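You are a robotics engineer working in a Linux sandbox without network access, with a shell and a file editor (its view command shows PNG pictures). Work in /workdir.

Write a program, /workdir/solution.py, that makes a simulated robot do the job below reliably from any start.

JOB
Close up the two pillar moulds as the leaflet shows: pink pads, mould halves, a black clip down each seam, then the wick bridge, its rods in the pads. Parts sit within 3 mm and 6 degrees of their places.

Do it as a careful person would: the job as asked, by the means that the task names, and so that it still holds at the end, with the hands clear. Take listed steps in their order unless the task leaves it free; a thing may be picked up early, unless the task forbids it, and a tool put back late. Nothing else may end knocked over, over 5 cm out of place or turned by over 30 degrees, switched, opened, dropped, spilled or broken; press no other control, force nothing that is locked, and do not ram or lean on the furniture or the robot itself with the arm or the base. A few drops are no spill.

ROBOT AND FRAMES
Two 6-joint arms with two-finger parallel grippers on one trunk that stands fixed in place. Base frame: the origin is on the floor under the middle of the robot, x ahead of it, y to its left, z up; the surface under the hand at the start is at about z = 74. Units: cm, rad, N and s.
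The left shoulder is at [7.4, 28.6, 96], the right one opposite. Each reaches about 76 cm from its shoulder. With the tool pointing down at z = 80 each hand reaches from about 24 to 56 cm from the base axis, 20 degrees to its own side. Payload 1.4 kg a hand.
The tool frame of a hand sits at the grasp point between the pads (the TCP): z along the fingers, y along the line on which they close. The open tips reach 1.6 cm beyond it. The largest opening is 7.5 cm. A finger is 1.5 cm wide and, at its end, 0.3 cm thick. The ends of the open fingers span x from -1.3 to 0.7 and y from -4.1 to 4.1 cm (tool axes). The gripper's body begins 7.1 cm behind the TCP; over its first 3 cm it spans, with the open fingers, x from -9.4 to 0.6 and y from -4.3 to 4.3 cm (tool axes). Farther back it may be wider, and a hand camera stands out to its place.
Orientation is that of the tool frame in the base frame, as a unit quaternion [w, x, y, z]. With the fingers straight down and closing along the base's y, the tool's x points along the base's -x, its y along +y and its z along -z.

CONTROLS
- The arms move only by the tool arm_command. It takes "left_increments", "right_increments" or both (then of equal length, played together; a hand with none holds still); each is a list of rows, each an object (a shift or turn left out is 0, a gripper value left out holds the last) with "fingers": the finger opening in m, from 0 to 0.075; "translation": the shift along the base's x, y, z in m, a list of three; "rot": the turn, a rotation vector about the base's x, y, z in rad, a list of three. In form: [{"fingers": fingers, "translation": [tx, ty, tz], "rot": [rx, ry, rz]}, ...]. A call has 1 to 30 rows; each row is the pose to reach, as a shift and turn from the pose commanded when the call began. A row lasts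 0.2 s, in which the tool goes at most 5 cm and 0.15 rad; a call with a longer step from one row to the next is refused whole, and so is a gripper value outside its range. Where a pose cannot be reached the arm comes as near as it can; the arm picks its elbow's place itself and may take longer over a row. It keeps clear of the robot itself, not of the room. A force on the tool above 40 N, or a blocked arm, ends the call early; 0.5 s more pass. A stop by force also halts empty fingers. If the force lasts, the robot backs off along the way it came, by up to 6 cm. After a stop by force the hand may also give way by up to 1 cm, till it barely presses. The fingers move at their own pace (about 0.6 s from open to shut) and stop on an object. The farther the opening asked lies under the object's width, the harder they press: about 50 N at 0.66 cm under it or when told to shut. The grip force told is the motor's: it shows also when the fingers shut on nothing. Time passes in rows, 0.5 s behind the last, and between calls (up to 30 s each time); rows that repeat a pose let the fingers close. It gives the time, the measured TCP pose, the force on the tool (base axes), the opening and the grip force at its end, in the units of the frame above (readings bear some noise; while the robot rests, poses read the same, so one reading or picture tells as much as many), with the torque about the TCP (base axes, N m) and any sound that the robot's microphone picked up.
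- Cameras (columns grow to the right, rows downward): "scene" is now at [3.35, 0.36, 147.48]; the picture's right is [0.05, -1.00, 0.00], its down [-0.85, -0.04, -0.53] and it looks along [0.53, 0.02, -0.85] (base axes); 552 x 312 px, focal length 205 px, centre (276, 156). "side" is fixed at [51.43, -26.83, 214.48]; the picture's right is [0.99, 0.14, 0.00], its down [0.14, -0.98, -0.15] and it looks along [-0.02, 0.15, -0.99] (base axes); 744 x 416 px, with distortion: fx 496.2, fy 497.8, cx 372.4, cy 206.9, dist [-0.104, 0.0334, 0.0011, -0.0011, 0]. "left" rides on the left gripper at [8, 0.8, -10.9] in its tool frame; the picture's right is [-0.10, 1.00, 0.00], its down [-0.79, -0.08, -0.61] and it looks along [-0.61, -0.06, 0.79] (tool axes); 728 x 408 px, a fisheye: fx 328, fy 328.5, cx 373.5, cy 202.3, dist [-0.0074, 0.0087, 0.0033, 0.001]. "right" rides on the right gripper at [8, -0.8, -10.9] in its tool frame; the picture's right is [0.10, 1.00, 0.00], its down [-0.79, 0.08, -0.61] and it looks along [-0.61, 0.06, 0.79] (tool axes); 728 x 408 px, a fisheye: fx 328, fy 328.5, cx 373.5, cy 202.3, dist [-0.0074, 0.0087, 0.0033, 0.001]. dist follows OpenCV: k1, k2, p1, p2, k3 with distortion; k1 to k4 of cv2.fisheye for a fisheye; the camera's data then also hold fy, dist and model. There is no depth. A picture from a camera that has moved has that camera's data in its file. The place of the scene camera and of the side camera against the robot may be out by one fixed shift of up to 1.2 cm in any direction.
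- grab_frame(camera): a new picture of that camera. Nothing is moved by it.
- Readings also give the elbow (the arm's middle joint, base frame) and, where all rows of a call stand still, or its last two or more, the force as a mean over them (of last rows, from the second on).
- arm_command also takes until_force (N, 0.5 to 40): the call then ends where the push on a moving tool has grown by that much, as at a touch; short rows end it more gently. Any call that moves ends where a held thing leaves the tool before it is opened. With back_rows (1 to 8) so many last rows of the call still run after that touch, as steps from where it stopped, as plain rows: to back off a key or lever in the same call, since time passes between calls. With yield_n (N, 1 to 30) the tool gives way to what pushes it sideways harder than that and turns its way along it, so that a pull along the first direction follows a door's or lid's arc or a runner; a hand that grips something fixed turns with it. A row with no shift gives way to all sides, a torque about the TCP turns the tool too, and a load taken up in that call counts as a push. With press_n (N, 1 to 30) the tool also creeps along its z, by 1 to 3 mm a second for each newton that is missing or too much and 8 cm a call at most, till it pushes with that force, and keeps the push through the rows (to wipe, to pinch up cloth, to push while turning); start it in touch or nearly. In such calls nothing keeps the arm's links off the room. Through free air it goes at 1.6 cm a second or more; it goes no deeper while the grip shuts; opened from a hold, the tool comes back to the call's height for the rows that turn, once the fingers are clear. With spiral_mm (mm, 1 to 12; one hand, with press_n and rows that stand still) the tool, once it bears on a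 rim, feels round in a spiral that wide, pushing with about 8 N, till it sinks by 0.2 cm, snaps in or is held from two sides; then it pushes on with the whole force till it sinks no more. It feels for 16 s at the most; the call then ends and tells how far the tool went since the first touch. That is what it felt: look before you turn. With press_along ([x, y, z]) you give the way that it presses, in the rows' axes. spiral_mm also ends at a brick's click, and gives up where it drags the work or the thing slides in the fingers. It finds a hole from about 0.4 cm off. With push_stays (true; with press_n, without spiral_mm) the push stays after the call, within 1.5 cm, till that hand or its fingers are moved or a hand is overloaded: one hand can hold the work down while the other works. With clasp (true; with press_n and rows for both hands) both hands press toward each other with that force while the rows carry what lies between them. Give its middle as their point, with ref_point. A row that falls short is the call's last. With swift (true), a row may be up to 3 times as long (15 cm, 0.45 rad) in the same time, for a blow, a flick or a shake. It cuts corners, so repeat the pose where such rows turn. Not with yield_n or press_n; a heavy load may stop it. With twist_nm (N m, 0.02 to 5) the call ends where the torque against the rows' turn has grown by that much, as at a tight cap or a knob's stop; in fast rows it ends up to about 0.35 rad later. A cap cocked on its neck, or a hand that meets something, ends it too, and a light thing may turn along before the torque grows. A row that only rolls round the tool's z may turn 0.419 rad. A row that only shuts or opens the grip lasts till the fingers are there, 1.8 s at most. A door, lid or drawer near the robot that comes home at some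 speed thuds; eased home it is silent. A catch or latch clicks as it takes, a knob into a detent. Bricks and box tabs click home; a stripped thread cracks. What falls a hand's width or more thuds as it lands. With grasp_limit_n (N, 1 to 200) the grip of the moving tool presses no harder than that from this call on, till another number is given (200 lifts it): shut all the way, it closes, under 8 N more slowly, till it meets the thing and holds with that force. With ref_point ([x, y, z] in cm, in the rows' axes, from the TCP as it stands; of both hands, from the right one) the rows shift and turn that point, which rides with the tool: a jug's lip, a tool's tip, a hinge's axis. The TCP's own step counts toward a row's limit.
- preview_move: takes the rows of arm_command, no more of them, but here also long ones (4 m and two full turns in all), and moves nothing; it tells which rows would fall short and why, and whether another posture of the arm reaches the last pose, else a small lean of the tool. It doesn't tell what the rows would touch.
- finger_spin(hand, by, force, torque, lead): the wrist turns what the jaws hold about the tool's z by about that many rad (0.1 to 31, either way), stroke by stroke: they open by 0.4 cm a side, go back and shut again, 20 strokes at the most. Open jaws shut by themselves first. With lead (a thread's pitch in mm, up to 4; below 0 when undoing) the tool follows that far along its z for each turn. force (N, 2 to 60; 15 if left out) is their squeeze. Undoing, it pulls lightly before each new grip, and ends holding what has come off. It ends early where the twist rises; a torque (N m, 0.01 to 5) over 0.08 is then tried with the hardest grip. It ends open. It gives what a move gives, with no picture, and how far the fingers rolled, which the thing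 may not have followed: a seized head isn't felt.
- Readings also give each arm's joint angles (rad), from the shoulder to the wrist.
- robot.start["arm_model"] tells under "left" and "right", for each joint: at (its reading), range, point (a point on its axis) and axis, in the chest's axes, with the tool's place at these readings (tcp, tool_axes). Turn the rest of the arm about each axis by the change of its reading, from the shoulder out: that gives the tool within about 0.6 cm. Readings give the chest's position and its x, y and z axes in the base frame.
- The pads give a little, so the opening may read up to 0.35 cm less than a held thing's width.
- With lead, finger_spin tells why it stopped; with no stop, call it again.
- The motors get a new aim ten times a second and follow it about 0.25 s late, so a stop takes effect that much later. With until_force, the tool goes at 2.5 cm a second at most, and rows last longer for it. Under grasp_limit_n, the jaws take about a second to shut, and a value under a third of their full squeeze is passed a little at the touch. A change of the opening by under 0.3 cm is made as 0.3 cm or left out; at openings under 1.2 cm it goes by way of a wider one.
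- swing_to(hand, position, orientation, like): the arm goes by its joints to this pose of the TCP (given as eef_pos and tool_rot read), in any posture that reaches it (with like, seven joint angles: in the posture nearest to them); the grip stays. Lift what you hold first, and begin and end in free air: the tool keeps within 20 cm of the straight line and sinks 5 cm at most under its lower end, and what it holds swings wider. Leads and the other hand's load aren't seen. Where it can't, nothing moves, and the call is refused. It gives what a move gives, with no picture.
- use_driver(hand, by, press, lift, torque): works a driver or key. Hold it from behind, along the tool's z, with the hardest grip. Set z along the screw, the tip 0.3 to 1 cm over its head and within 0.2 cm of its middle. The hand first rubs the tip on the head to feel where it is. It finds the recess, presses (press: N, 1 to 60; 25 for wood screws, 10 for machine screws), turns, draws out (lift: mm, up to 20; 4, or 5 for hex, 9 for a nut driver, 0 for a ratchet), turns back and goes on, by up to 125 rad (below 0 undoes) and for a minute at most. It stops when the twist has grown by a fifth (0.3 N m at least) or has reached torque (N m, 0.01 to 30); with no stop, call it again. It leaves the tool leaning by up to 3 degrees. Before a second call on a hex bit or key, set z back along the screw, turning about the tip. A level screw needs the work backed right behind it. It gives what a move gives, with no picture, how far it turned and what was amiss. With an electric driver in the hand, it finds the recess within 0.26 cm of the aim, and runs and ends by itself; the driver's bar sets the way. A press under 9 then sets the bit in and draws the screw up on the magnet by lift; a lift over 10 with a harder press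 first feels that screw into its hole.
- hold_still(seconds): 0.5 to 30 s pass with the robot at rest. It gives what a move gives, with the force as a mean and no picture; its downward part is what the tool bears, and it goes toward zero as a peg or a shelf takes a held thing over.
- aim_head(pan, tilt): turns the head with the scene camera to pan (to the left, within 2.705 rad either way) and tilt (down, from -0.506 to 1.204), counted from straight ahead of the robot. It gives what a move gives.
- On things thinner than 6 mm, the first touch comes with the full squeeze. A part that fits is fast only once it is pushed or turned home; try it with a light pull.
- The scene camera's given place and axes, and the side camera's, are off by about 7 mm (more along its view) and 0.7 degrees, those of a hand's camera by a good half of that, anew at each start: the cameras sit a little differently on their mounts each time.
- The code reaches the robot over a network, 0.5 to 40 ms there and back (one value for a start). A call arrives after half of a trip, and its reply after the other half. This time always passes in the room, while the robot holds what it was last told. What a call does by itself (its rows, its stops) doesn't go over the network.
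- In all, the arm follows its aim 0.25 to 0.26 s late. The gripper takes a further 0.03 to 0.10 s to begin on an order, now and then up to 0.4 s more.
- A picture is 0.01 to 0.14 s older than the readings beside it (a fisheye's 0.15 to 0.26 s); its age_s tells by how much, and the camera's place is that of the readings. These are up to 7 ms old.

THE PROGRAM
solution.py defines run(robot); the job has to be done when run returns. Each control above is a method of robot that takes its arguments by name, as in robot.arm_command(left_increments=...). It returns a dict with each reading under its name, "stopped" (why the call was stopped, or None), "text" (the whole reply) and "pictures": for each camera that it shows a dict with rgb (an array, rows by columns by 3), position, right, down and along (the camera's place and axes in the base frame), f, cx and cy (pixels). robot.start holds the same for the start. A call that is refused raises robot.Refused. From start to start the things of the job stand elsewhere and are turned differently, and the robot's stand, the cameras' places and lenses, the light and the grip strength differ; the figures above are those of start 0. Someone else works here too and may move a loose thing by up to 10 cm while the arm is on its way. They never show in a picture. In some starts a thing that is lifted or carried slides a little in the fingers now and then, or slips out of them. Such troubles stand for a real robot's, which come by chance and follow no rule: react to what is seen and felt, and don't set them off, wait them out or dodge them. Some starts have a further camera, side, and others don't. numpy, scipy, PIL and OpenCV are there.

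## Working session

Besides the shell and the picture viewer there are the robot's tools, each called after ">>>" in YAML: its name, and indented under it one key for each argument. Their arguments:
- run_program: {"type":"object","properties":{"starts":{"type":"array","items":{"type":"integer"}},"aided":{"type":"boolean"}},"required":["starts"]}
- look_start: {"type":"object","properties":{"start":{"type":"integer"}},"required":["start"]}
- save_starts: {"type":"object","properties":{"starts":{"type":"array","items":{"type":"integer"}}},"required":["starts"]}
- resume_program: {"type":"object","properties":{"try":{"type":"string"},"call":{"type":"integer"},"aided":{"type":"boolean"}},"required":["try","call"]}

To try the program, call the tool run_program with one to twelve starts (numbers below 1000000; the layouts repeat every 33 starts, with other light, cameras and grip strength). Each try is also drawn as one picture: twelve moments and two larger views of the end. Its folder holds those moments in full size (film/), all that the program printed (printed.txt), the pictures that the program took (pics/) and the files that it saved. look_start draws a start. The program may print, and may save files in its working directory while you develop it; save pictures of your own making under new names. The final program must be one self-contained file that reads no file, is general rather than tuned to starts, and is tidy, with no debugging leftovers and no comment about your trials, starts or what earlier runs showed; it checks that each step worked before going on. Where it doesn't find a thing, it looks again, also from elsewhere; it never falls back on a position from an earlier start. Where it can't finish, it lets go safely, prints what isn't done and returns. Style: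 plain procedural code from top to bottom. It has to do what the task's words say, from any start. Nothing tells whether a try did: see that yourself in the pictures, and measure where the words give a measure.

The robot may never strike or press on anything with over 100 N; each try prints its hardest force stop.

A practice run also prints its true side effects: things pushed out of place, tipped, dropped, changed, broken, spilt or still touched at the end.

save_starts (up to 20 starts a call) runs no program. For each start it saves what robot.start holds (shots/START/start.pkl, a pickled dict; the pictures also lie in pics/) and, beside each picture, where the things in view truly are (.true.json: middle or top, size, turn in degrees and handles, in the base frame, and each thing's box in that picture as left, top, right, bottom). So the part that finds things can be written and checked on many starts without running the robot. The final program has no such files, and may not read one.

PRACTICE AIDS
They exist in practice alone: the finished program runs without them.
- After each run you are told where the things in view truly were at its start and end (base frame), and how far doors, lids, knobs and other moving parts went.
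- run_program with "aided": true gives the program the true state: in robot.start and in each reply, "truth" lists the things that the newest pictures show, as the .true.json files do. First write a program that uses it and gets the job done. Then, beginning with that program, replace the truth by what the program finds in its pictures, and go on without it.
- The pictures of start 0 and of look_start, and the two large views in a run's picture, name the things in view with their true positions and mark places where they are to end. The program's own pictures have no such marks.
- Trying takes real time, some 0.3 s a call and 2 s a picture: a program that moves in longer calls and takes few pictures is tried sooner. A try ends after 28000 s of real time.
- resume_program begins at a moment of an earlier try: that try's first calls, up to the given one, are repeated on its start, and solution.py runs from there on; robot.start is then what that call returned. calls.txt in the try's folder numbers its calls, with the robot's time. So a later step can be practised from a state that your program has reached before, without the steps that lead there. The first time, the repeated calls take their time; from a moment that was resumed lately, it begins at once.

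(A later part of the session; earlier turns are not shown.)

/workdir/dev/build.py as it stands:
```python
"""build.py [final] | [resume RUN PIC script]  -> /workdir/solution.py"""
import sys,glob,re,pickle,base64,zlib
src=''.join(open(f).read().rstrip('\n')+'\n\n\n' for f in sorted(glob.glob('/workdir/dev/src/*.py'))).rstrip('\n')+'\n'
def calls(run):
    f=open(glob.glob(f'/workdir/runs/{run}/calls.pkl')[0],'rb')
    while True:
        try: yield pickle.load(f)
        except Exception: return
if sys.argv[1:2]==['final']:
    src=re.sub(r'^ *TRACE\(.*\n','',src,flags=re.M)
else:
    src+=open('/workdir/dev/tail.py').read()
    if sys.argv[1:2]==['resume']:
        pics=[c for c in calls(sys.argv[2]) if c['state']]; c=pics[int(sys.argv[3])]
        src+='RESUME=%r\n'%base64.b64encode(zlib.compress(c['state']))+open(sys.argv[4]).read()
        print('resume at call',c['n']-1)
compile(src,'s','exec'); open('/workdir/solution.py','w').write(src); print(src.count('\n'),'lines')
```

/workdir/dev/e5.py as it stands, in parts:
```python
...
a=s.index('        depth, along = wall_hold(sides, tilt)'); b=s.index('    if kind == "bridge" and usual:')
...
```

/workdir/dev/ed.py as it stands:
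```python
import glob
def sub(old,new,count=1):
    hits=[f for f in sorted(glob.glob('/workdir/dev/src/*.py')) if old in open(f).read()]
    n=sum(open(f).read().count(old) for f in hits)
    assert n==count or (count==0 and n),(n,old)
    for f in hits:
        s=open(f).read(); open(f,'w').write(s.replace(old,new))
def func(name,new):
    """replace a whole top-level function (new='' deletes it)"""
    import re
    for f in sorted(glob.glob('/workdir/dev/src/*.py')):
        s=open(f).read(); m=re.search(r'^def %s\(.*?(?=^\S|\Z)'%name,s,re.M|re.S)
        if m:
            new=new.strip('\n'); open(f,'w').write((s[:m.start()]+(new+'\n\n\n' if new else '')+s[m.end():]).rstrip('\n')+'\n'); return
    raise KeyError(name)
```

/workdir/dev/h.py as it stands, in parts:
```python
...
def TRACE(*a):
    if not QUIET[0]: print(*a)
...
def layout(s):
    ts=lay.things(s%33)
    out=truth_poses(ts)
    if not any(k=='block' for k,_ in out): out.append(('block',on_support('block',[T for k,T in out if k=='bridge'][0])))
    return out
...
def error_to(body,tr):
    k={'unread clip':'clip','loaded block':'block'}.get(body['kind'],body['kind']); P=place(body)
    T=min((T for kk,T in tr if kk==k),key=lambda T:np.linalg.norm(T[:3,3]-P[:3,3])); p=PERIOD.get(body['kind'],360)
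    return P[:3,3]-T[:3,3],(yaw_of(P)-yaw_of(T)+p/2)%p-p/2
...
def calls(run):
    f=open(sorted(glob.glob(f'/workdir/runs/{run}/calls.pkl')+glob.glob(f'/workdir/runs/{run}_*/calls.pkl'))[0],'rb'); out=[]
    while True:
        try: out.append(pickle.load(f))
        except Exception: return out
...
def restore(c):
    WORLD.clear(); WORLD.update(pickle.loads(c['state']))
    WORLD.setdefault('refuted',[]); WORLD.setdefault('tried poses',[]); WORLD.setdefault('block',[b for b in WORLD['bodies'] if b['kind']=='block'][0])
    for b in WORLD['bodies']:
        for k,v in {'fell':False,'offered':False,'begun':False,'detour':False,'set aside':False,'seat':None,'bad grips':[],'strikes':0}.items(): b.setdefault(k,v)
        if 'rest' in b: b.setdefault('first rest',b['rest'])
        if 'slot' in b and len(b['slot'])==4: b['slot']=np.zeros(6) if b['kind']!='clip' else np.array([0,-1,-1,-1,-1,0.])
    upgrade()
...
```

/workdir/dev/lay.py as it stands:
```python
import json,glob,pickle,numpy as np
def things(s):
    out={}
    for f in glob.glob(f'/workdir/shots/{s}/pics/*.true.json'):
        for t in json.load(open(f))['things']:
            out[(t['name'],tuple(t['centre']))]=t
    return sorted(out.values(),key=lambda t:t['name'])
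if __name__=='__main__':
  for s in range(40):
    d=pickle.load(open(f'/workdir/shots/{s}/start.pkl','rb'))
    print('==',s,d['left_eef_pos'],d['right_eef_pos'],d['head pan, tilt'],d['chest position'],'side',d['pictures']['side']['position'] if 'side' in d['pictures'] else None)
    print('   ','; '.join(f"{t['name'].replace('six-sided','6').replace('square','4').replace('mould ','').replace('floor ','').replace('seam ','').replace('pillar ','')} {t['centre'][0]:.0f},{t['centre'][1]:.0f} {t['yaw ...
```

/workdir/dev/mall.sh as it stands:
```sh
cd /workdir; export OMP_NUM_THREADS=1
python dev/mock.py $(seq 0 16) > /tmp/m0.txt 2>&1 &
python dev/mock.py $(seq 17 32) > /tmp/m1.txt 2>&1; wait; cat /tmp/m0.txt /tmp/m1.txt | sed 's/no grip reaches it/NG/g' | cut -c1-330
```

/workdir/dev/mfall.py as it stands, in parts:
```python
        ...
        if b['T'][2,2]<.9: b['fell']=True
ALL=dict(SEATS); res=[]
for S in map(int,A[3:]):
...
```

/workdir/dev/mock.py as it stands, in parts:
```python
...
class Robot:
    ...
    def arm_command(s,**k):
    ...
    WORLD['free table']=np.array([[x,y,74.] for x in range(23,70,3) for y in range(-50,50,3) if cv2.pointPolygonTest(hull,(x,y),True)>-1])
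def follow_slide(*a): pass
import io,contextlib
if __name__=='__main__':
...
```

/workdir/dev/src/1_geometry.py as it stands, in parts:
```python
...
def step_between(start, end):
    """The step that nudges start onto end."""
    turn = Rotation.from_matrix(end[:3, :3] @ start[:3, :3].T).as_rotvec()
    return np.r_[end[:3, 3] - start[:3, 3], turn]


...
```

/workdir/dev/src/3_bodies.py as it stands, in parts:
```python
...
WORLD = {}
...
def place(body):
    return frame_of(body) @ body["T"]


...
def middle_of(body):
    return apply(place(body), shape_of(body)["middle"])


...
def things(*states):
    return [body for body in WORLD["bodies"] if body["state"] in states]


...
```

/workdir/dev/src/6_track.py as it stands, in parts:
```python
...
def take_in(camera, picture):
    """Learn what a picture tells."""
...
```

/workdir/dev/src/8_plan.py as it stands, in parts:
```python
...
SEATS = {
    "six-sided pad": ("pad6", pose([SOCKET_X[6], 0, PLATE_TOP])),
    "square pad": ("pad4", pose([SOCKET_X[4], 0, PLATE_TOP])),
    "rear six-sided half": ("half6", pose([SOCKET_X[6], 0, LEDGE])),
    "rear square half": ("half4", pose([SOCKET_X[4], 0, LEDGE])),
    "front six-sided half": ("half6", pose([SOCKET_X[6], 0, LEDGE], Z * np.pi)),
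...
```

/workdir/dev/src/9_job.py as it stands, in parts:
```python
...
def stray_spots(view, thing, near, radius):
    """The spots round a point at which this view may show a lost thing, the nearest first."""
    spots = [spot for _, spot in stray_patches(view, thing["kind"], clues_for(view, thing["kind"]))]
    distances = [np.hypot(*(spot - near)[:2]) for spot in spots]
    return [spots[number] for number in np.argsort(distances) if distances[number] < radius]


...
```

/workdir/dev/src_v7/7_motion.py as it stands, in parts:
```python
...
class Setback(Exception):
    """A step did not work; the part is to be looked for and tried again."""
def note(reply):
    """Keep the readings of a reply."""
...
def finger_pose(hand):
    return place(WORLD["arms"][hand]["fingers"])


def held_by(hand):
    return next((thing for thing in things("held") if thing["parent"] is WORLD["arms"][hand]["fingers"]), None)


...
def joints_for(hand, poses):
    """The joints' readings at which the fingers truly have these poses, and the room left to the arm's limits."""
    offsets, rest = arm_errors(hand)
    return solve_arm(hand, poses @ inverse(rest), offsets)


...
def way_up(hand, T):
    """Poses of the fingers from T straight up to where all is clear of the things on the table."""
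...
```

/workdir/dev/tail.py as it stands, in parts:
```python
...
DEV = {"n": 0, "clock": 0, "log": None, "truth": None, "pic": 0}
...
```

```bash
cd /workdir/dev; export OMP_NUM_THREADS=1
sed -i "s/'strikes':0}/'strikes':0,'hints':[]}/" h.py
cat > t_survey.py <<'E'
exec(open('/workdir/dev/h.py').read())
import os
LOG=[]; TRACE=lambda *a: LOG.append(a); ims=[]; seen=set()
def first_calls(d,n):
    f=open(d+'/calls.pkl','rb'); return [pickle.load(f) for _ in range(n)]
for d in sorted(glob.glob('/workdir/runs/01*_start*'))[::-1]:
    s=int(d.split('start')[1])
    if s in seen: continue
    seen.add(s); c=[c for c in first_calls(d,6) if c['state']][0]
    restore(c); t=time.time(); view=take_in('scene',c['reply']['pictures']['scene']); t=time.time()-t
    tr=layout(s); errs=[(b['kind'],np.linalg.norm(error_to(b,tr)[0])) for b in things('loose')]
    sc=[float(a[2]) for a in LOG if a[0]=="search"]; LOG.clear()
    print(s,round(t,1),min(sc),'lost',[(b['kind'],np.round(stray_spots(view,b,middle_of(b),100))[:3,:2].tolist() if stray_spots(view,b,middle_of(b),100) else []) for b in things('lost')],'wrong',[(k,round(e,1)) for k,e in errs if e>2.5])
E
cat >> mock.py <<'E'
E
python - <<'E'
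s=open('mock.py').read()
s=s.replace("def follow_slide(*a): pass","def follow_slide(*a): pass\ndef stray_spots(*a): return []")
open('mock.py','w').write(s)
E
timeout 560 python t_survey.py | paste -sd' ' | fold -w 250
```

```text
Traceback (most recent call last):
  File "/workdir/dev/t_survey.py", line 10, in <module>
    restore(c); t=time.time(); view=take_in('scene',c['reply']['pictures']['scene']); t=time.time()-t
                                    ~~~~~~~^^^^^^^^^^^^^^^^^^^^^^^^^^^^^^^^^^^^^^^^^
  File "/workdir/dev/src/6_track.py", line 224, in take_in
    read_clip(view, clip)
    ~~~~~~~~~^^^^^^^^^^^^
  File "/workdir/dev/src/6_track.py", line 152, in read_clip
    TRACE("stripe", clip["number"], votes, clip["slot"])
                                           ~~~~^^^^^^^^
KeyError: 'slot'
```

```bash
cd /workdir/dev; timeout 570 sh mall.sh
```

```text
0 p6R16 p4R4 h6L8 h4R8 h6L48> h4R12 cpR4> cpR4 cpR4 cpR12 cpR24> cpR4 beL4 Both mou  437s cpu13
1 p6R56(12)> ASIDE h6R36> p6R56(8)> p6R24 p4R4 ASIDE h6R64*(6)> h6R24 h4R4 h6R8> h6R24 h4R28> h4R12 cpR0> cpR20 cpR12 cpR40 cpR0> cpR4 beL76(8)> beR20 Both mou  595s cpu18
2 p6L4 p4R16 h6L8 h4R-16 h6L20 h4R12> h4R16 cpR4 cpR12 cpR0> cpR4 cpR32 beL4 Both mou  446s cpu11
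3 p6R16 p4R4 h6L8> h6R8 h4R24> h4R4 h6L8> h6R8 h4R44> h4R8 cpR4 cpR4 cpR4 cpR8 beL20> beR20 Both mou  549s cpu18
4 p6L4 p4L24 h6L24> h6L12 h4R24> h4L24 h6L16 h4R0> h4L28 cpR44 cpR56(9)> cpL-24 cpR24 cpR52*(13)> cpL48(6) beL28 Both mou  540s cpu9
5 p6R0 p4L0 h6L8 h4R16 h6L12 h4R12 cpR0> cpR4 cpR0> cpR8 cpR-8> cpR4 cpR28 beL4 Both mou  485s cpu13
6 p6L4 p4R40 h6L28 h4R12> h4L0 h6L8 h4R0> h4L16 cpL24 cpR0> cpL12 cpR20 cpR0> cpL32 beL12 Both mou  522s cpu12
7 p6L52(5) p4R52(7)> h6R44> h6L44 h4R16 h6R24 h4R8 cpR16 cpR8 cpR0> cpR36 cpR20 beL32 Both mou  446s cpu11
8 p6L20 p4R4 h6L24 h4R64(5)> h4L4 h6L48> h6L24 h4R12 cpR36 cpR28 cpR0> cpL36 cpR8 beL8 Both mou  482s cpu8
9 p6L4 p4L0 h6L8 h4L4 h6L8 h4R12 cpR16 cpR0> cpL4 cpR36 cpR-8 beL4 Both mou  410s cpu11
10 p6L-4 p4L20 h6L8 h4R0> h4L24 h6L8 h4R28 cpL0> cpL16 cpR28> cpL24 cpR0> cpL4 cpR0> cpL40 beL12 Both mou  561s cpu12
11 p6L4 p4R4 h6L8 h4R4 h6L8 h4R12 cpR0> cpR4 cpR4 cpR-28> cpL12 cpR4 beL8 Both mou  472s cpu11
12 p6L4 p4L4 h6L32 h4L36 h6L28 h4R0> h4L8 cpL28 cpR0> cpL4 cpR4 cpR4> cpL4 beL4 Both mou  503s cpu16
13 p6L4 p4R16 h6L12 h4R-4> h4R16 h6L16 h4R32> h4R16 cpR0> cpR4 cpR8 cpR0> cpR4 cpR0> cpR28 beL-16 Both mou  555s cpu18
14 p6L4 p4R4 h6L16 h4R8 h6L8 h4R16 cpL16 cpR16> cpL4 cpR-4 cpR28 beL4 Both mou  459s cpu11
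15 p6L4 p4L0 h6L20 h4R4 h6L8 h4R16 cpR8 cpR24 cpR8 cpR4 beL4 Both mou  381s cpu7
16 p6L4 p4L8 h6L24 h4L4 h6L8 h4R0> h4L12 cpL24> cpL4 cpR8> cpL4 cpR20> cpL4 cpR0> cpL12 beL20 Both mou  539s cpu13
17 p6L8 p4R36 h6L40> h6L8 h4R0> h4R20 h6L12 h4R20 cpR8 cpR16 cpR4 cpR32 beL12 Both mou  440s cpu10
18 p6L4 p4L32 h6R40 h4R20 h6L16 h4R20 cpR0> cpL12 cpR0> cpL-8 cpR0> cpL4 cpR20 beL0 Both mou  517s cpu15
19 p6L4 p4R16 h6L20 h4R20 h6L12 h4R20 cpR44 cpR32> cpR40 cpR0(7)> cpL16(5) cpR0> cpR20 beL32 Both mou  484s cpu8
20 p6R8 p4R16 h6R20 h4R4 h6L12 h4R8 cpR4 cpR4 cpR12 cpR4 beL12 Both mou  396s cpu7
21 p6L4 p4R4 h6L8 h4R16 h6R52> h4R12 cpR36 cpR-12 cpR8> cpL4 cpR-8 beL8 Both mou  425s cpu10
22 p6L4 p4L4 h6L20 h4R4 h6L8 h4R12 cpR0 cpR8 cpR4 cpR28 beL4 Both mou  405s cpu8
23 p6L4 p4R4 ASIDE cpR32(7)> ASIDE cpR32(7)> h6L32> h6R28 h4R4 h6L20 h4R12 cpL4 cpL8 cpR0> cpL4 cpR4 beL4 Both mou  495s cpu15
24 p6L36 p4R16 h6L8 h4R24 h6L32> h6L8 h4R16 cpL32 cpR0> cpL4 cpL32 cpR0> cpL20 beL4 Both mou  498s cpu14
25 p6L16 p4R44 h6L24 h4L56> h4L28 h6L16 h4R24> h4L24 cpL8(7)> cpL24(6) cpR52(9)> cpR20(8)> cpL24(6) cpR0(7)> cpL20(6) cpR56(6) beL36(10)> beR60(8) Both mou  601s cpu14
26 p6L4 p4R28 h6L8 h4R4 h6L24 h4R12 cpR4> cpR8 cpR4 cpR0> cpL16 cpR4 beL8 Both mou  472s cpu12
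27 p6L20 p4L8 h6L24 h4R12 h6L32 h4R0> h4R12 cpR36 cpR28 cpR0(7)> cpL44 cpR8 beL-12 Both mou  439s cpu7
28 p6L4 p4R4 h6L8 h4L28> h4L4 h6L8 h4R12 cpL32 cpR8 cpR32 cpR4 beL12 Both mou  429s cpu9
29 p6L4 p4R20 h6R8 h4L-8 h6L8 h4R20 cpR8 cpR16 cpR4 cpR32> cpL8 beL4 Both mou  417s cpu11
30 p6L16 p4R4 h6R20 h4R12 h6L16 h4R12 cpL12 cpR4 cpR-4 cpR0> cpR12 beL8 Both mou  440s cpu10
31 p6L4 p4R32 h6L8 h4R32> h4L28 h6L24 h4R-20> h4L28 cpR16 cpR0> cpR24 cpR0> cpR4 cpR44 beL16 Both mou  519s cpu11
32 p6L20 p4L44> h6L28 h4R32> h4L4 h6L40 h4R0> h4L12 cpR0> cpL32 cpR0> cpL-8 cpR-24 cpR0> cpL12 beL16 Both mou  557s cpu15
```

```bash
cd /workdir/dev; export OMP_NUM_THREADS=1
sed -i "s/'hints':\[\]}/'hints':[],'slot':np.zeros(6)}/" h.py
timeout 560 python t_survey.py | sed 's/lost \[\] wrong \[\]/ok;/' | paste -sd' ' | fold -w 250
```

```text
91 2.3 0.57 lost [('unread clip', [[41.0, 21.0], [30.0, 43.0], [58.0, 9.0]])] wrong [] 73 2.9 0.95 ok; 70 3.2 0.92 ok; 60 2.8 0.89 ok; 56 2.8 0.5 lost [('unread clip', [[42.0, -1.0], [21.0, 36.0], [42.0, -3.0]])] wrong [] 52 2.6 0.78 ok; 49 2.6 0.88 
ok; 41 2.9 0.84 ok; 39 3.0 0.97 ok; 35 2.7 0.86 ok; 33 2.7 0.81 ok; 1 2.8 1.0 ok; 65 3.0 0.78 ok; 64 2.4 0.87 ok; 62 2.5 0.25 lost [('half6', [[22.0, -1.0], [35.0, 1.0], [79.0, -41.0]])] wrong [] 58 2.5 0.34 lost [('unread clip', [[39.0, 21.0], [43.0
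, 20.0], [30.0, 43.0]])] wrong [] 48 2.4 0.75 lost [('half6', [[57.0, 6.0], [80.0, -48.0]])] wrong [] 43 2.8 0.89 ok; 40 2.4 0.96 ok; 37 2.4 0.89 ok; 36 3.4 0.83 ok; 22 3.0 0.69 lost [('unread clip', [[20.0, -13.0], [27.0, 14.0], [29.0, 10.0]])] wron
g [] 30 2.4 0.87 ok; 29 2.9 0.25 lost [('half6', [[23.0, -3.0]]), ('unread clip', [[21.0, -3.0], [32.0, 0.0], [33.0, 0.0]])] wrong [] 28 3.9 0.89 ok; 26 2.7 0.44 lost [('unread clip', [[33.0, 0.0], [33.0, 9.0], [32.0, 15.0]])] wrong [] 24 2.8 0.82 ok
; 23 3.0 0.62 lost [('unread clip', [[20.0, 27.0], [20.0, -31.0], [37.0, -5.0]])] wrong [] 21 3.3 0.84 ok; 20 2.5 0.75 lost [('unread clip', [[39.0, -2.0], [39.0, -2.0], [37.0, -14.0]])] wrong [] 17 3.0 0.76 lost [('unread clip', [[24.0, 20.0], [34.0
, -5.0], [36.0, -5.0]]), ('unread clip', [[24.0, 20.0], [34.0, -5.0], [36.0, -5.0]])] wrong [] 12 3.0 0.8 ok; 4 2.4 0.75 lost [('unread clip', [[20.0, 7.0], [23.0, 11.0], [25.0, 17.0]]), ('unread clip', [[20.0, 7.0], [23.0, 11.0], [25.0, 17.0]])] wro
ng [] 25 2.4 0.42 lost [('unread clip', [[23.0, -6.0], [26.0, -4.0], [41.0, 23.0]])] wrong [] 18 3.3 0.88 ok; 16 3.7 0.91 ok; 15 2.5 0.88 ok; 14 2.3 0.89 ok; 13 2.9 0.85 ok; 11 3.4 0.25 lost [('half6', [[23.0, 0.0], [74.0, 45.0], [75.0, -46.0]]), ('u
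nread clip', [[21.0, 0.0], [24.0, 2.0], [34.0, 2.0]])] wrong [] 10 2.7 0.83 ok; 9 2.7 0.88 ok; 7 1.8 1.01 ok; 6 3.0 0.79 ok; 3 2.7 0.82 ok; 27 3.0 0.8 ok; 2 3.1 0.86 ok; 8 2.5 0.81 ok; 5 2.9 0.96 ok; 32 3.1 0.82 ok; 31 2.9 0.84 ok; 19 2.8 0.88 ok; 0 
2.7 0.89 lost [] wrong [('half6', np.float64(2.6))]
```

```bash
cd /workdir; export OMP_NUM_THREADS=1
(timeout 500 python dev/mfall.py half4 90 0 2 8 14; timeout 200 python dev/mfall.py half6 -90 0 3 9; timeout 200 python dev/mfall.py pad4 180 0 0 ) > /tmp/f0.txt 2>&1 &
(timeout 300 python dev/mfall.py bridge 180 0 23 5 ; timeout 200 python dev/mfall.py half4 -90 30.3 8 12;  timeout 200 python dev/mfall.py bridge 86 0 6 ) > /tmp/f1.txt 2>&1; wait; cat /tmp/f0.txt /tmp/f1.txt | cut -c1-250
```

```text
half4 90.0 2 h4L-28(inf) !!NG FAIL  cpu1
half4 90.0 8 h4L-28(inf) !!NG FAIL  cpu1
half4 90.0 14 h4R48*(14)> ok {'table@1': -2.81} cpu2
half6 -90.0 3 h6L4*(14)> h6R8 ok {'table@1': -3.63, 'hit half6@1': -0.39} cpu4
half6 -90.0 9 h6L4*(14)> ok {'table@1': -3.63, 'hit half6@1': -0.39} cpu3
pad4 180.0 0 p4R168(20)> p4R-128(12)> p4R52(5)> ok {'hit base@2': -0.38, 'hit clip@3': -0.36} cpu69
bridge 180.0 23 beL44*(10)> beR20 ok {'hit robot stand@1': -0.68} cpu25
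bridge 180.0 5 beL48*(11)> beR36 !!the arm doesn't get there FAIL {'reach@2': -1.01} cpu19
half4 -90.0 8 h4R36*(13)> ok {'table@1': -1.6} cpu2
half4 -90.0 12 h4L76*(11)> h4L8 ok  cpu2
bridge 86.0 6 beL8*(18)> beR-12*(9)> beL24 ok  cpu53
```

```bash
cd /workdir; export OMP_NUM_THREADS=1
(timeout 500 python dev/mfall.py -v half4 90 0 2 8 ) > /tmp/f0.txt 2>&1 &
(timeout 300 python dev/mfall.py -v bridge 180 0 5 ) > /tmp/f1.txt 2>&1; wait; cat /tmp/f0.txt /tmp/f1.txt | cut -c1-250; cat dev/src/1_geometry.py | sed -n 60,131p
```

```text
JOB rear square half
plan half4 loose left tilt -28 extra 0.8 cost inf direct inf pick inf seat 0.0 None
SETBACK no grip reaches it
rear square half: no grip reaches it
half4 90.0 2 h4L-28(inf) !!NG FAIL  cpu1
JOB rear square half
plan half4 loose left tilt -28 extra 0.8 cost inf direct inf pick inf seat 0.0 None
SETBACK no grip reaches it
rear square half: no grip reaches it
half4 90.0 8 h4L-28(inf) !!NG FAIL  cpu1
JOB wick bridge
plan bridge loose left tilt 48 extra 4.4 cost 11.05 direct inf pick 4.2 seat 0.88 [ 46. -25.]
JOB wick bridge
plan bridge held left tilt 0 extra 0.0 cost 5.67 direct inf pick 0.0 seat 0.88 [ 46. -25.]
JOB wick bridge
plan bridge held right tilt 36 extra 0.3 cost 3.23 direct 3.23 pick 0.0 seat 0.88 None
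SETBACK the arm doesn't get there
wick bridge: the arm doesn't get there
bridge 180.0 5 beL48*(11)> beR36 !!the arm doesn't get there FAIL {'reach@2': -1.01} cpu18

def as_step(T):
    return step_between(np.eye(4), T)


def apart(start, end):
    """Distance and angle between two poses."""
    step = step_between(start, end)
    return np.linalg.norm(step[:3]), np.linalg.norm(step[3:])


def turned_about(T, pivot, turn):
    return pose(pivot, turn) @ pose(-np.asarray(pivot)) @ T


def raised(T, height):
    return pose(Z * height) @ T


def unit(vectors):
    return vectors / (np.linalg.norm(vectors, axis=-1, keepdims=True) + 1e-12)


# ---------------------------------------------------------------- arm kinematics

SIDE = {"left": 1, "right": -1}
SHOULDER = {hand: np.array([6.0, 30.0 * side, 96.0]) for hand, side in SIDE.items()}
SHOULDER_OUT, UPPER_ARM, WRIST_LINK = 2.0, 26.4, 7.4
FOREARM, FOREARM_BEND = np.hypot(24.5, 6.0), np.arctan2(6.0, 24.5)
WRIST_TO_TCP = np.array([4.4, 0.0, 16.63])
JOINT_LOW = np.array([-2.0, -1.536, 0.035, -1.536, -1.536, -2.059])
JOINT_HIGH = np.array([2.0, 2.059, 3.054, 1.43, 1.536, 2.059])


def tool_pose(hand, joints):
    """The tool's pose for heading, shoulder, elbow, wrist pitch, wrist yaw and roll."""
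    heading, shoulder, elbow, pitch, yaw, roll = joints
    slopes = np.array([shoulder, shoulder + elbow - FOREARM_BEND, shoulder + elbow + pitch])
    links = np.array([UPPER_ARM, FOREARM, WRIST_LINK])
    wrist = pose([SHOULDER_OUT + links @ np.sin(slopes), 0, links @ np.cos(slopes)], Y * slopes[2])
    return (pose(SHOULDER[hand], Z * heading) @ wrist @ pose(turn=X * yaw) @ pose(turn=Z * roll)
            @ pose(WRIST_TO_TCP))


def joint_effects(hand, joints):
    """How the tool moves, in its own axes, when each joint turns."""
    back = inverse(tool_pose(hand, joints))
    return np.column_stack([as_step(back @ tool_pose(hand, joints + 1e-4 * turn)) * 1e4 for turn in np.eye(6)])


def solve_arm(hand, poses, offsets=0.0):
    """Joints for one tool pose or many, and the room left to the arm's limits (below 0: out of reach)."""
    R = poses[..., :3, :3]
    wrist = poses[..., :3, 3] - R @ WRIST_TO_TCP - SHOULDER[hand]
    heading = np.arctan2(wrist[..., 1], wrist[..., 0])
    cos, sin = np.cos(heading)[..., None], np.sin(heading)[..., None]
    outward = cos * R[..., 0, :] + sin * R[..., 1, :]
    across = cos * R[..., 1, :] - sin * R[..., 0, :]
    slope = np.arctan2(outward[..., 2], R[..., 2, 2]) % (2 * np.pi)
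    out = np.hypot(wrist[..., 0], wrist[..., 1]) - SHOULDER_OUT - WRIST_LINK * np.sin(slope)
    up = wrist[..., 2] - WRIST_LINK * np.cos(slope)
    span = np.hypot(out, up)
    bend = np.arccos(np.clip((span ** 2 - UPPER_ARM ** 2 - FOREARM ** 2) / (2 * UPPER_ARM * FOREARM), -1, 1))
    shoulder = np.arctan2(out, up) - np.arctan2(FOREARM * np.sin(bend), UPPER_ARM + FOREARM * np.cos(bend))
    elbow = bend + FOREARM_BEND
    joints = np.stack([heading, shoulder, elbow, slope - shoulder - elbow,
                       -np.arcsin(np.clip(across[..., 2], -1, 1)),
                       np.arctan2(across[..., 0], across[..., 1])], -1) - offsets
    room = np.minimum(joints - JOINT_LOW, JOINT_HIGH - joints).min(-1) - 0.025
    return joints, np.minimum(room, (UPPER_ARM + FOREARM - 0.25 - span) / 20)
```

```bash
cd /workdir; export OMP_NUM_THREADS=1
cat > /tmp/dbg.py <<'E'
import sys
sys.argv=['x','-v','bridge','180','0','5']
src=open('/workdir/dev/mfall.py').read()
src=src.replace("ALL=dict(SEATS)","""
tr0=travel
def travel(hand,goal,opening=None):
    print('travel',hand,'from',finger_pose(hand)[:3,3].round(1),joints_for(hand,finger_pose(hand))[0],'to',goal[:3,3].round(1),joints_for(hand,goal),'z',goal[:3,2],'y',goal[:3,1])
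    up, down = way_up(hand, finger_pose(hand)), way_up(hand, goal)[::-1]
    print('  rooms',joints_for(hand,np.array(up))[1],joints_for(hand,np.array(down))[1])
    tr0(hand,goal,opening)
co0=close_on
def close_on(hand,thing,grip):
    T=place(thing)@grip; print('GRIP',T[:3,3],joints_for(hand,T),'thing',place(thing)[:3,:].round(2).tolist())
    return co0(hand,thing,grip)
ALL=dict(SEATS)""")
exec(src)
E
python /tmp/dbg.py 2>&1 | cut -c1-260
```

```text
travel left from [26.8  5.4 95.9] [-0.77  0.31  1.56  1.28  0.01 -0.77] to [ 22.1  46.5 101.3] (array([ 0.8 , -0.25,  1.9 ,  1.2 , -0.  ,  0.  ]), np.float64(0.20500000000000065)) z [ 0.2   0.21 -0.96] y [-0.72  0.7  -0.  ]
  rooms [0.13] [0.21]
travel right from [ 32.6 -22.3  99.9] [ 0.24  0.18  1.56  1.4  -0.    0.24] to [ 22.1 -46.5 101.3] (array([-0.8 , -0.25,  1.9 ,  1.2 , -0.  ,  0.  ]), np.float64(0.20500000000000065)) z [ 0.2  -0.21 -0.96] y [ 0.72  0.7  -0.  ]
  rooms [0.] [0.21]
JOB wick bridge
plan bridge loose left tilt 48 extra 4.4 cost 11.05 direct inf pick 4.2 seat 0.88 [ 46. -25.]
GRIP [43.56 26.14 75.73] (array([-0.1 ,  0.51,  2.55, -0.76, -0.  , -0.  ]), np.float64(0.4779787522290019)) thing [[-1.0, 0.1, 0.0, 53.38], [0.1, 1.0, 0.0, 25.17], [0.0, 0.0, -1.0, 84.3]]
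travel left from [ 22.1  46.5 101.3] [ 0.8  -0.25  1.9   1.2  -0.   -0.  ] to [43.6 26.1 81.3] (array([-0.1 ,  0.26,  2.53, -0.48, -0.  , -0.  ]), np.float64(0.49919658092370234)) z [ 0.74 -0.07 -0.67] y [0.1 1.  0. ]
  rooms [0.2] [0.63 0.62 0.59 0.56 0.54 0.52 0.5 ]
JOB wick bridge
plan bridge held left tilt 0 extra 0.0 cost 5.67 direct inf pick 0.0 seat 0.88 [ 46. -25.]
travel left from [43.6 26.1 79.7] [-0.1   0.32  2.54 -0.56 -0.   -0.  ] to [ 35.9 -16.9  91. ] (array([-0.69,  1.33,  1.11, -1.2 ,  1.43, -1.96]), np.float64(0.07762136486974339)) z [-0.53 -0.85  0.05] y [-0.07 -0.01 -1.  ]
  rooms [0.49 0.5  0.51 0.53 0.56 0.59 0.62 0.63] [0.08 0.08 0.08 0.08]
JOB wick bridge
plan bridge held right tilt 36 extra 0.3 cost 3.23 direct 3.23 pick 0.0 seat 0.88 None
GRIP [ 36.81 -33.26  91.11] (array([-0.65,  0.38,  2.93, -1.3 , -1.44, -1.96]), np.float64(0.06933633789876784)) thing [[-0.17, -0.07, -0.98, 46.06], [0.98, -0.01, -0.17, -25.11], [0.0, -1.0, 0.07, 90.37]]
travel right from [ 22.1 -46.5 101.3] [-0.8  -0.25  1.9   1.2   0.    0.  ] to [ 35.  -35.1  94.3] (array([-0.77,  0.12,  2.58,  0.59, -1.51,  3.04]), np.float64(-1.008726224594632)) z [ 0.69  0.72 -0.06] y [-0.07 -0.01 -1.  ]
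  rooms [0.2] [-1.01]
SETBACK the arm doesn't get there
wick bridge: the arm doesn't get there
bridge 180.0 5 beL48*(11)> beR36 !!the arm doesn't get there FAIL {'reach@2': -1.01} cpu18
```

```bash
cd /workdir/dev; export OMP_NUM_THREADS=1
python - <<'E'
from ed import *
sub("JOINT_LOW = np.array([-2.0, -1.536, 0.035, -1.536, -1.536, -2.059])","JOINT_LOW = np.array([-2.0, -1.536, 0.035, -1.536, -1.3, -2.059])     # the wrist's yaw is kept short of its dead point")
sub("JOINT_HIGH = np.array([2.0, 2.059, 3.054, 1.43, 1.536, 2.059])","JOINT_HIGH = np.array([2.0, 2.059, 3.054, 1.43, 1.3, 2.059])")
E
cp /tmp/m0.txt /tmp/m0.old; cp /tmp/m1.txt /tmp/m1.old; timeout 570 sh mall.sh > /dev/null; diff <(cat /tmp/m0.old /tmp/m1.old | sed 's/ [0-9]*s cpu.*//') <(cat /tmp/m0.txt /tmp/m1.txt| sed 's/ [0-9]*s cpu.*//')
```

```text
(no output)
```

```bash
cd /workdir; export OMP_NUM_THREADS=1
(timeout 550 python dev/mfall.py bridge 180 0 23 5 0 2 7 11 13 17 20 ) > /tmp/f0.txt 2>&1 &
(timeout 550 python dev/mfall.py bridge 86 0 6 1 3 9 12 15 ) > /tmp/f1.txt 2>&1; wait; cat /tmp/f0.txt /tmp/f1.txt | cut -c1-250
```

```text
bridge 180.0 23 beL52*(11)> beR20 ok  cpu26
bridge 180.0 5 beL36*(20)> beR-12*(8)> beL-12 ok  cpu52
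bridge 180.0 0 beL36*(15)> beR72(5)> ok  cpu31
bridge 180.0 2 beL-12*(20)> beR-12*(9)> beL20 ok  cpu88
bridge 180.0 7 beL36*(14)> beR64(6)> ok  cpu35
bridge 180.0 11 beR-20*(16)> beL68(5)> ok {'reach@2': -0.05} cpu41
bridge 180.0 13 beL-12*(27)> beR-12*(16)> beL44(5)> beR20 ok  cpu78
bridge 180.0 17 beL36*(20)> beR20*(9)> beL20 ok  cpu78
bridge 180.0 20 beR52*(24)> beL68*(10)> beR-12 ok {'hit bridge@2': -0.4} cpu52
bridge 86.0 6 beL8*(18)> beR-12*(9)> beL24 ok  cpu53
bridge 86.0 1 beL-28(inf) !!NG FAIL  cpu1
bridge 86.0 3 beL-20*(10)> beR20 ok  cpu22
bridge 86.0 9 beL36*(12)> beR-28 ok  cpu20
bridge 86.0 12 beL48*(10)> beR20 ok  cpu23
bridge 86.0 15 beL-20*(9)> beR20 ok  cpu23
```

```bash
cd /workdir; grep -h -B3 -A2 "REPLY" runs/015_start{33,41,56}/trace.txt | cut -c1-200 | head -40; cat dev/cl.py; python dev/cl.py 015:33 68 73 "square floor pad" | cut -c1-220;  python dev/cl.py 015:41 130 135 | cut -c1-220
```

```text
[70 p28 t114] reconsider half6 18 44 0.86 40 0.7 0.55 3.8 48
[70 p28 t114] JOB square pad
[70 p28 t114] plan pad4 held right tilt 0 extra 0 cost 1.8 direct 1.8 pick 0.0 seat 1.62 None
[71 p28 t119] REPLY stopped in row 18 (right hand): the held thing left the tool; the commanded pose is now the measured one stopped in row 18 (right hand): the held thing left the tool; the commanded
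[71 p28 t119] SETBACK stopped in row 18 (right hand): the held thing left the tool; the commanded pose is now the measured one
[71 p28 t119] JOB square pad
--
[130 p52 t212] closed 0.22
[132 p53 t214] JOB rear square half
[132 p53 t214] plan half4 held right tilt 0 extra 0.0 cost 1.73 direct inf pick 0.0 seat 0.0 [42. 21.]
[133 p53 t218] REPLY stopped in row 11 (right hand): the held thing left the tool; the commanded pose is now the measured one heard: thud stopped in row 11 (right hand): the held thing left the tool; 
[133 p53 t218] SETBACK stopped in row 11 (right hand): the held thing left the tool; the commanded pose is now the measured one
[133 p53 t218] JOB rear square half
--
[368 p149 t579] closed 1.52
[371 p150 t583] JOB wick bridge
[371 p150 t583] plan bridge held left tilt 0 extra 0.0 cost 1.1 direct 1.1 pick 0.0 seat 0.85 None
[372 p150 t587] REPLY stopped in row 10 (left hand): the held thing left the tool; the commanded pose is now the measured one heard: thud stopped in row 10 (left hand): the held thing left the tool; t
[372 p150 t587] SETBACK stopped in row 10 (left hand): the held thing left the tool; the commanded pose is now the measured one
[372 p150 t587] JOB wick bridge
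exec(open('/workdir/dev/h.py').read())
C=calls(runname(sys.argv[1]))
for c in C[int(sys.argv[2])-1:int(sys.argv[3])]:
    r=c['reply']
    if c['name']=='arm_command':
        h='left' if 'left_increments' in c['kw'] else 'right'; rows=c['kw'][h+'_increments']
        print(c['n'],h[0],len(rows),np.round(np.array(rows[-1]['translation'])*100,2),np.round(np.array(rows[-1]['rot'])/DEG,1),rows[-1].get('fingers'),'->',r[h+'_eef_pos'],r[h+'_wrist_force'],r[h+'_gripper_width'],r['stopped'])
    else:
        t=''
        if len(sys.argv)>4: t=[(x['centre'],x['yaw'],x['tilt']) for x in r.get('truth',[]) if sys.argv[4] in x['name']]
        print(c['n'],c['name'],c['kw'],t)
68 r 3 [0. 0. 0.] [0. 0. 0.] 0.0 -> [48.08, -44.12, 77.39] [2.1, 0.2, 1.6] 3.82 None
69 r 8 [0. 0. 4.] [0. 0. 0.] None -> [47.82, -44.08, 80.68] [0.1, 1.0, -1.8] 3.82 None
70 grab_frame {'camera': 'right'} [([47.7, -43.7, 78.5], -21.0, 1)]
71 r 18 [-12.63  34.22   1.1 ] [ 0.9 -1.3 16.6] None -> [35.34, -9.6, 82.75] [0.2, -0.3, 1.2] 2.83 stopped in row 18 (right hand): the held thing left the tool; the commanded pose is now the measured one
72 r 8 [ 0.06 -0.3  -0.56] [-0.3  0.5 -0. ] None -> [35.39, -9.7, 82.73] [0.3, 0.0, 0.5] 0.0 None
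73 r 17 [-13.33 -36.65  19.15] [  3.7 -11.7 -86.1] None -> [22.12, -46.57, 101.33] [0.7, -1.1, 0.6] 0.0 None
130 r 3 [0. 0. 0.] [0. 0. 0.] 0.0 -> [68.03, 1.09, 84.38] [2.3, 0.5, 0.4] 0.22 None
131 r 8 [0. 0. 4.] [0. 0. 0.] None -> [67.78, 0.89, 87.02] [12.3, 4.6, -2.1] 0.22 None
132 grab_frame {'camera': 'right'} 
133 r 18 [-27.27  23.93   0.39] [  3.2   2.8 -45.9] None -> [52.0, 19.4, 98.23] [-5.8, -7.6, -0.2] 0.0 stopped in row 11 (right hand): the held thing left the tool; the commanded pose is now the measured one
134 r 22 [-22.15 -66.16   4.41] [  2.1  39.3 -68.4] None -> [29.67, -47.12, 100.74] [4.5, -2.2, 3.0] 0.0 None
135 r 4 [-7.79  0.22 -1.3 ] [  4.2   2.8 -10.1] None -> [22.18, -46.91, 99.5] [1.8, -1.0, 1.3] 0.0 None
```

```bash
cd /workdir/dev; export OMP_NUM_THREADS=1
cat > drops.py <<'E'

# ---- forced drops (practice only)
real_play = play
def play(hand, commands, opening=None):
    import sys
    if "drops" not in DEV:
        s = WORLD["robot"].start; key = np.r_[s["left_eef_pos"], s["right_eef_pos"]]
        DEV["drops"] = next((list(d) for k, d in DROPS if np.abs(key - k).max() < 0.15), []); TRACE("DROPS", DEV["drops"])
    thing = held_by(hand)
    if thing and sys._getframe(1).f_code.co_name == "travel":
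        for d in DEV["drops"]:
            if thing["kind"].endswith(d[0]):
                DEV["drops"].remove(d); commands = commands[:22]; k = max(2, int(d[1] * len(commands))); arm = WORLD["arms"][hand]
                chunk = (commands + commands[-1:] * 3)[:k + 3]
                rows = [{"translation": (s[:3] / 100).tolist(), "rot": s[3:].tolist()} for s in (step_between(arm["command"], T) for T in chunk)]
                for r in rows[k - 1:]: r["fingers"] = min(0.075, (thing["width"] + 1.5) / 100)
                rows += [{**rows[-1], "fingers": 0}] * 2
                note(WORLD["robot"].arm_command(**{hand + "_increments": rows})); arm["command"] = chunk[-1]
                raise Setback("FORCED drop of " + thing["kind"])
    real_play(hand, commands, opening)
E
python - <<'E'
s=open('build.py').read()
s=s.replace("    if sys.argv[1:2]==['resume']:","""    if sys.argv[1:2]==['drops']:
        D=[]
        for a in sys.argv[2:]:
            n,l=a.split('='); st=pickle.load(open(f'/workdir/shots/{n}/start.pkl','rb'))
            D.append((list(st['left_eef_pos'])+list(st['right_eef_pos']),[(x.split(':')[0],float(x.split(':')[1])) for x in l.split(',')]))
        src+='DROPS=%r\\n'%D+open('/workdir/dev/drops.py').read()
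    if sys.argv[1:2]==['resume']:""")
open('build.py','w').write(s)
E
cp -r src src_v8
python build.py drops 2=pad6:0.4,bridge:0.3 5=pad4:0.5,clip:0.3 6=half6:0.4,bridge:0.5 9=half4:0.3,clip:0.4 11=pad6:0.7,pad4:0.9,bridge:0.4 14=clip:0.3,bridge:0.2 15=half6:0.3,half4:0.5 20=pad4:0.3,half4:0.4,clip:0.5 22=pad6:0.5,clip:0.2,bridge:0.4
```

```text
2197 lines
```

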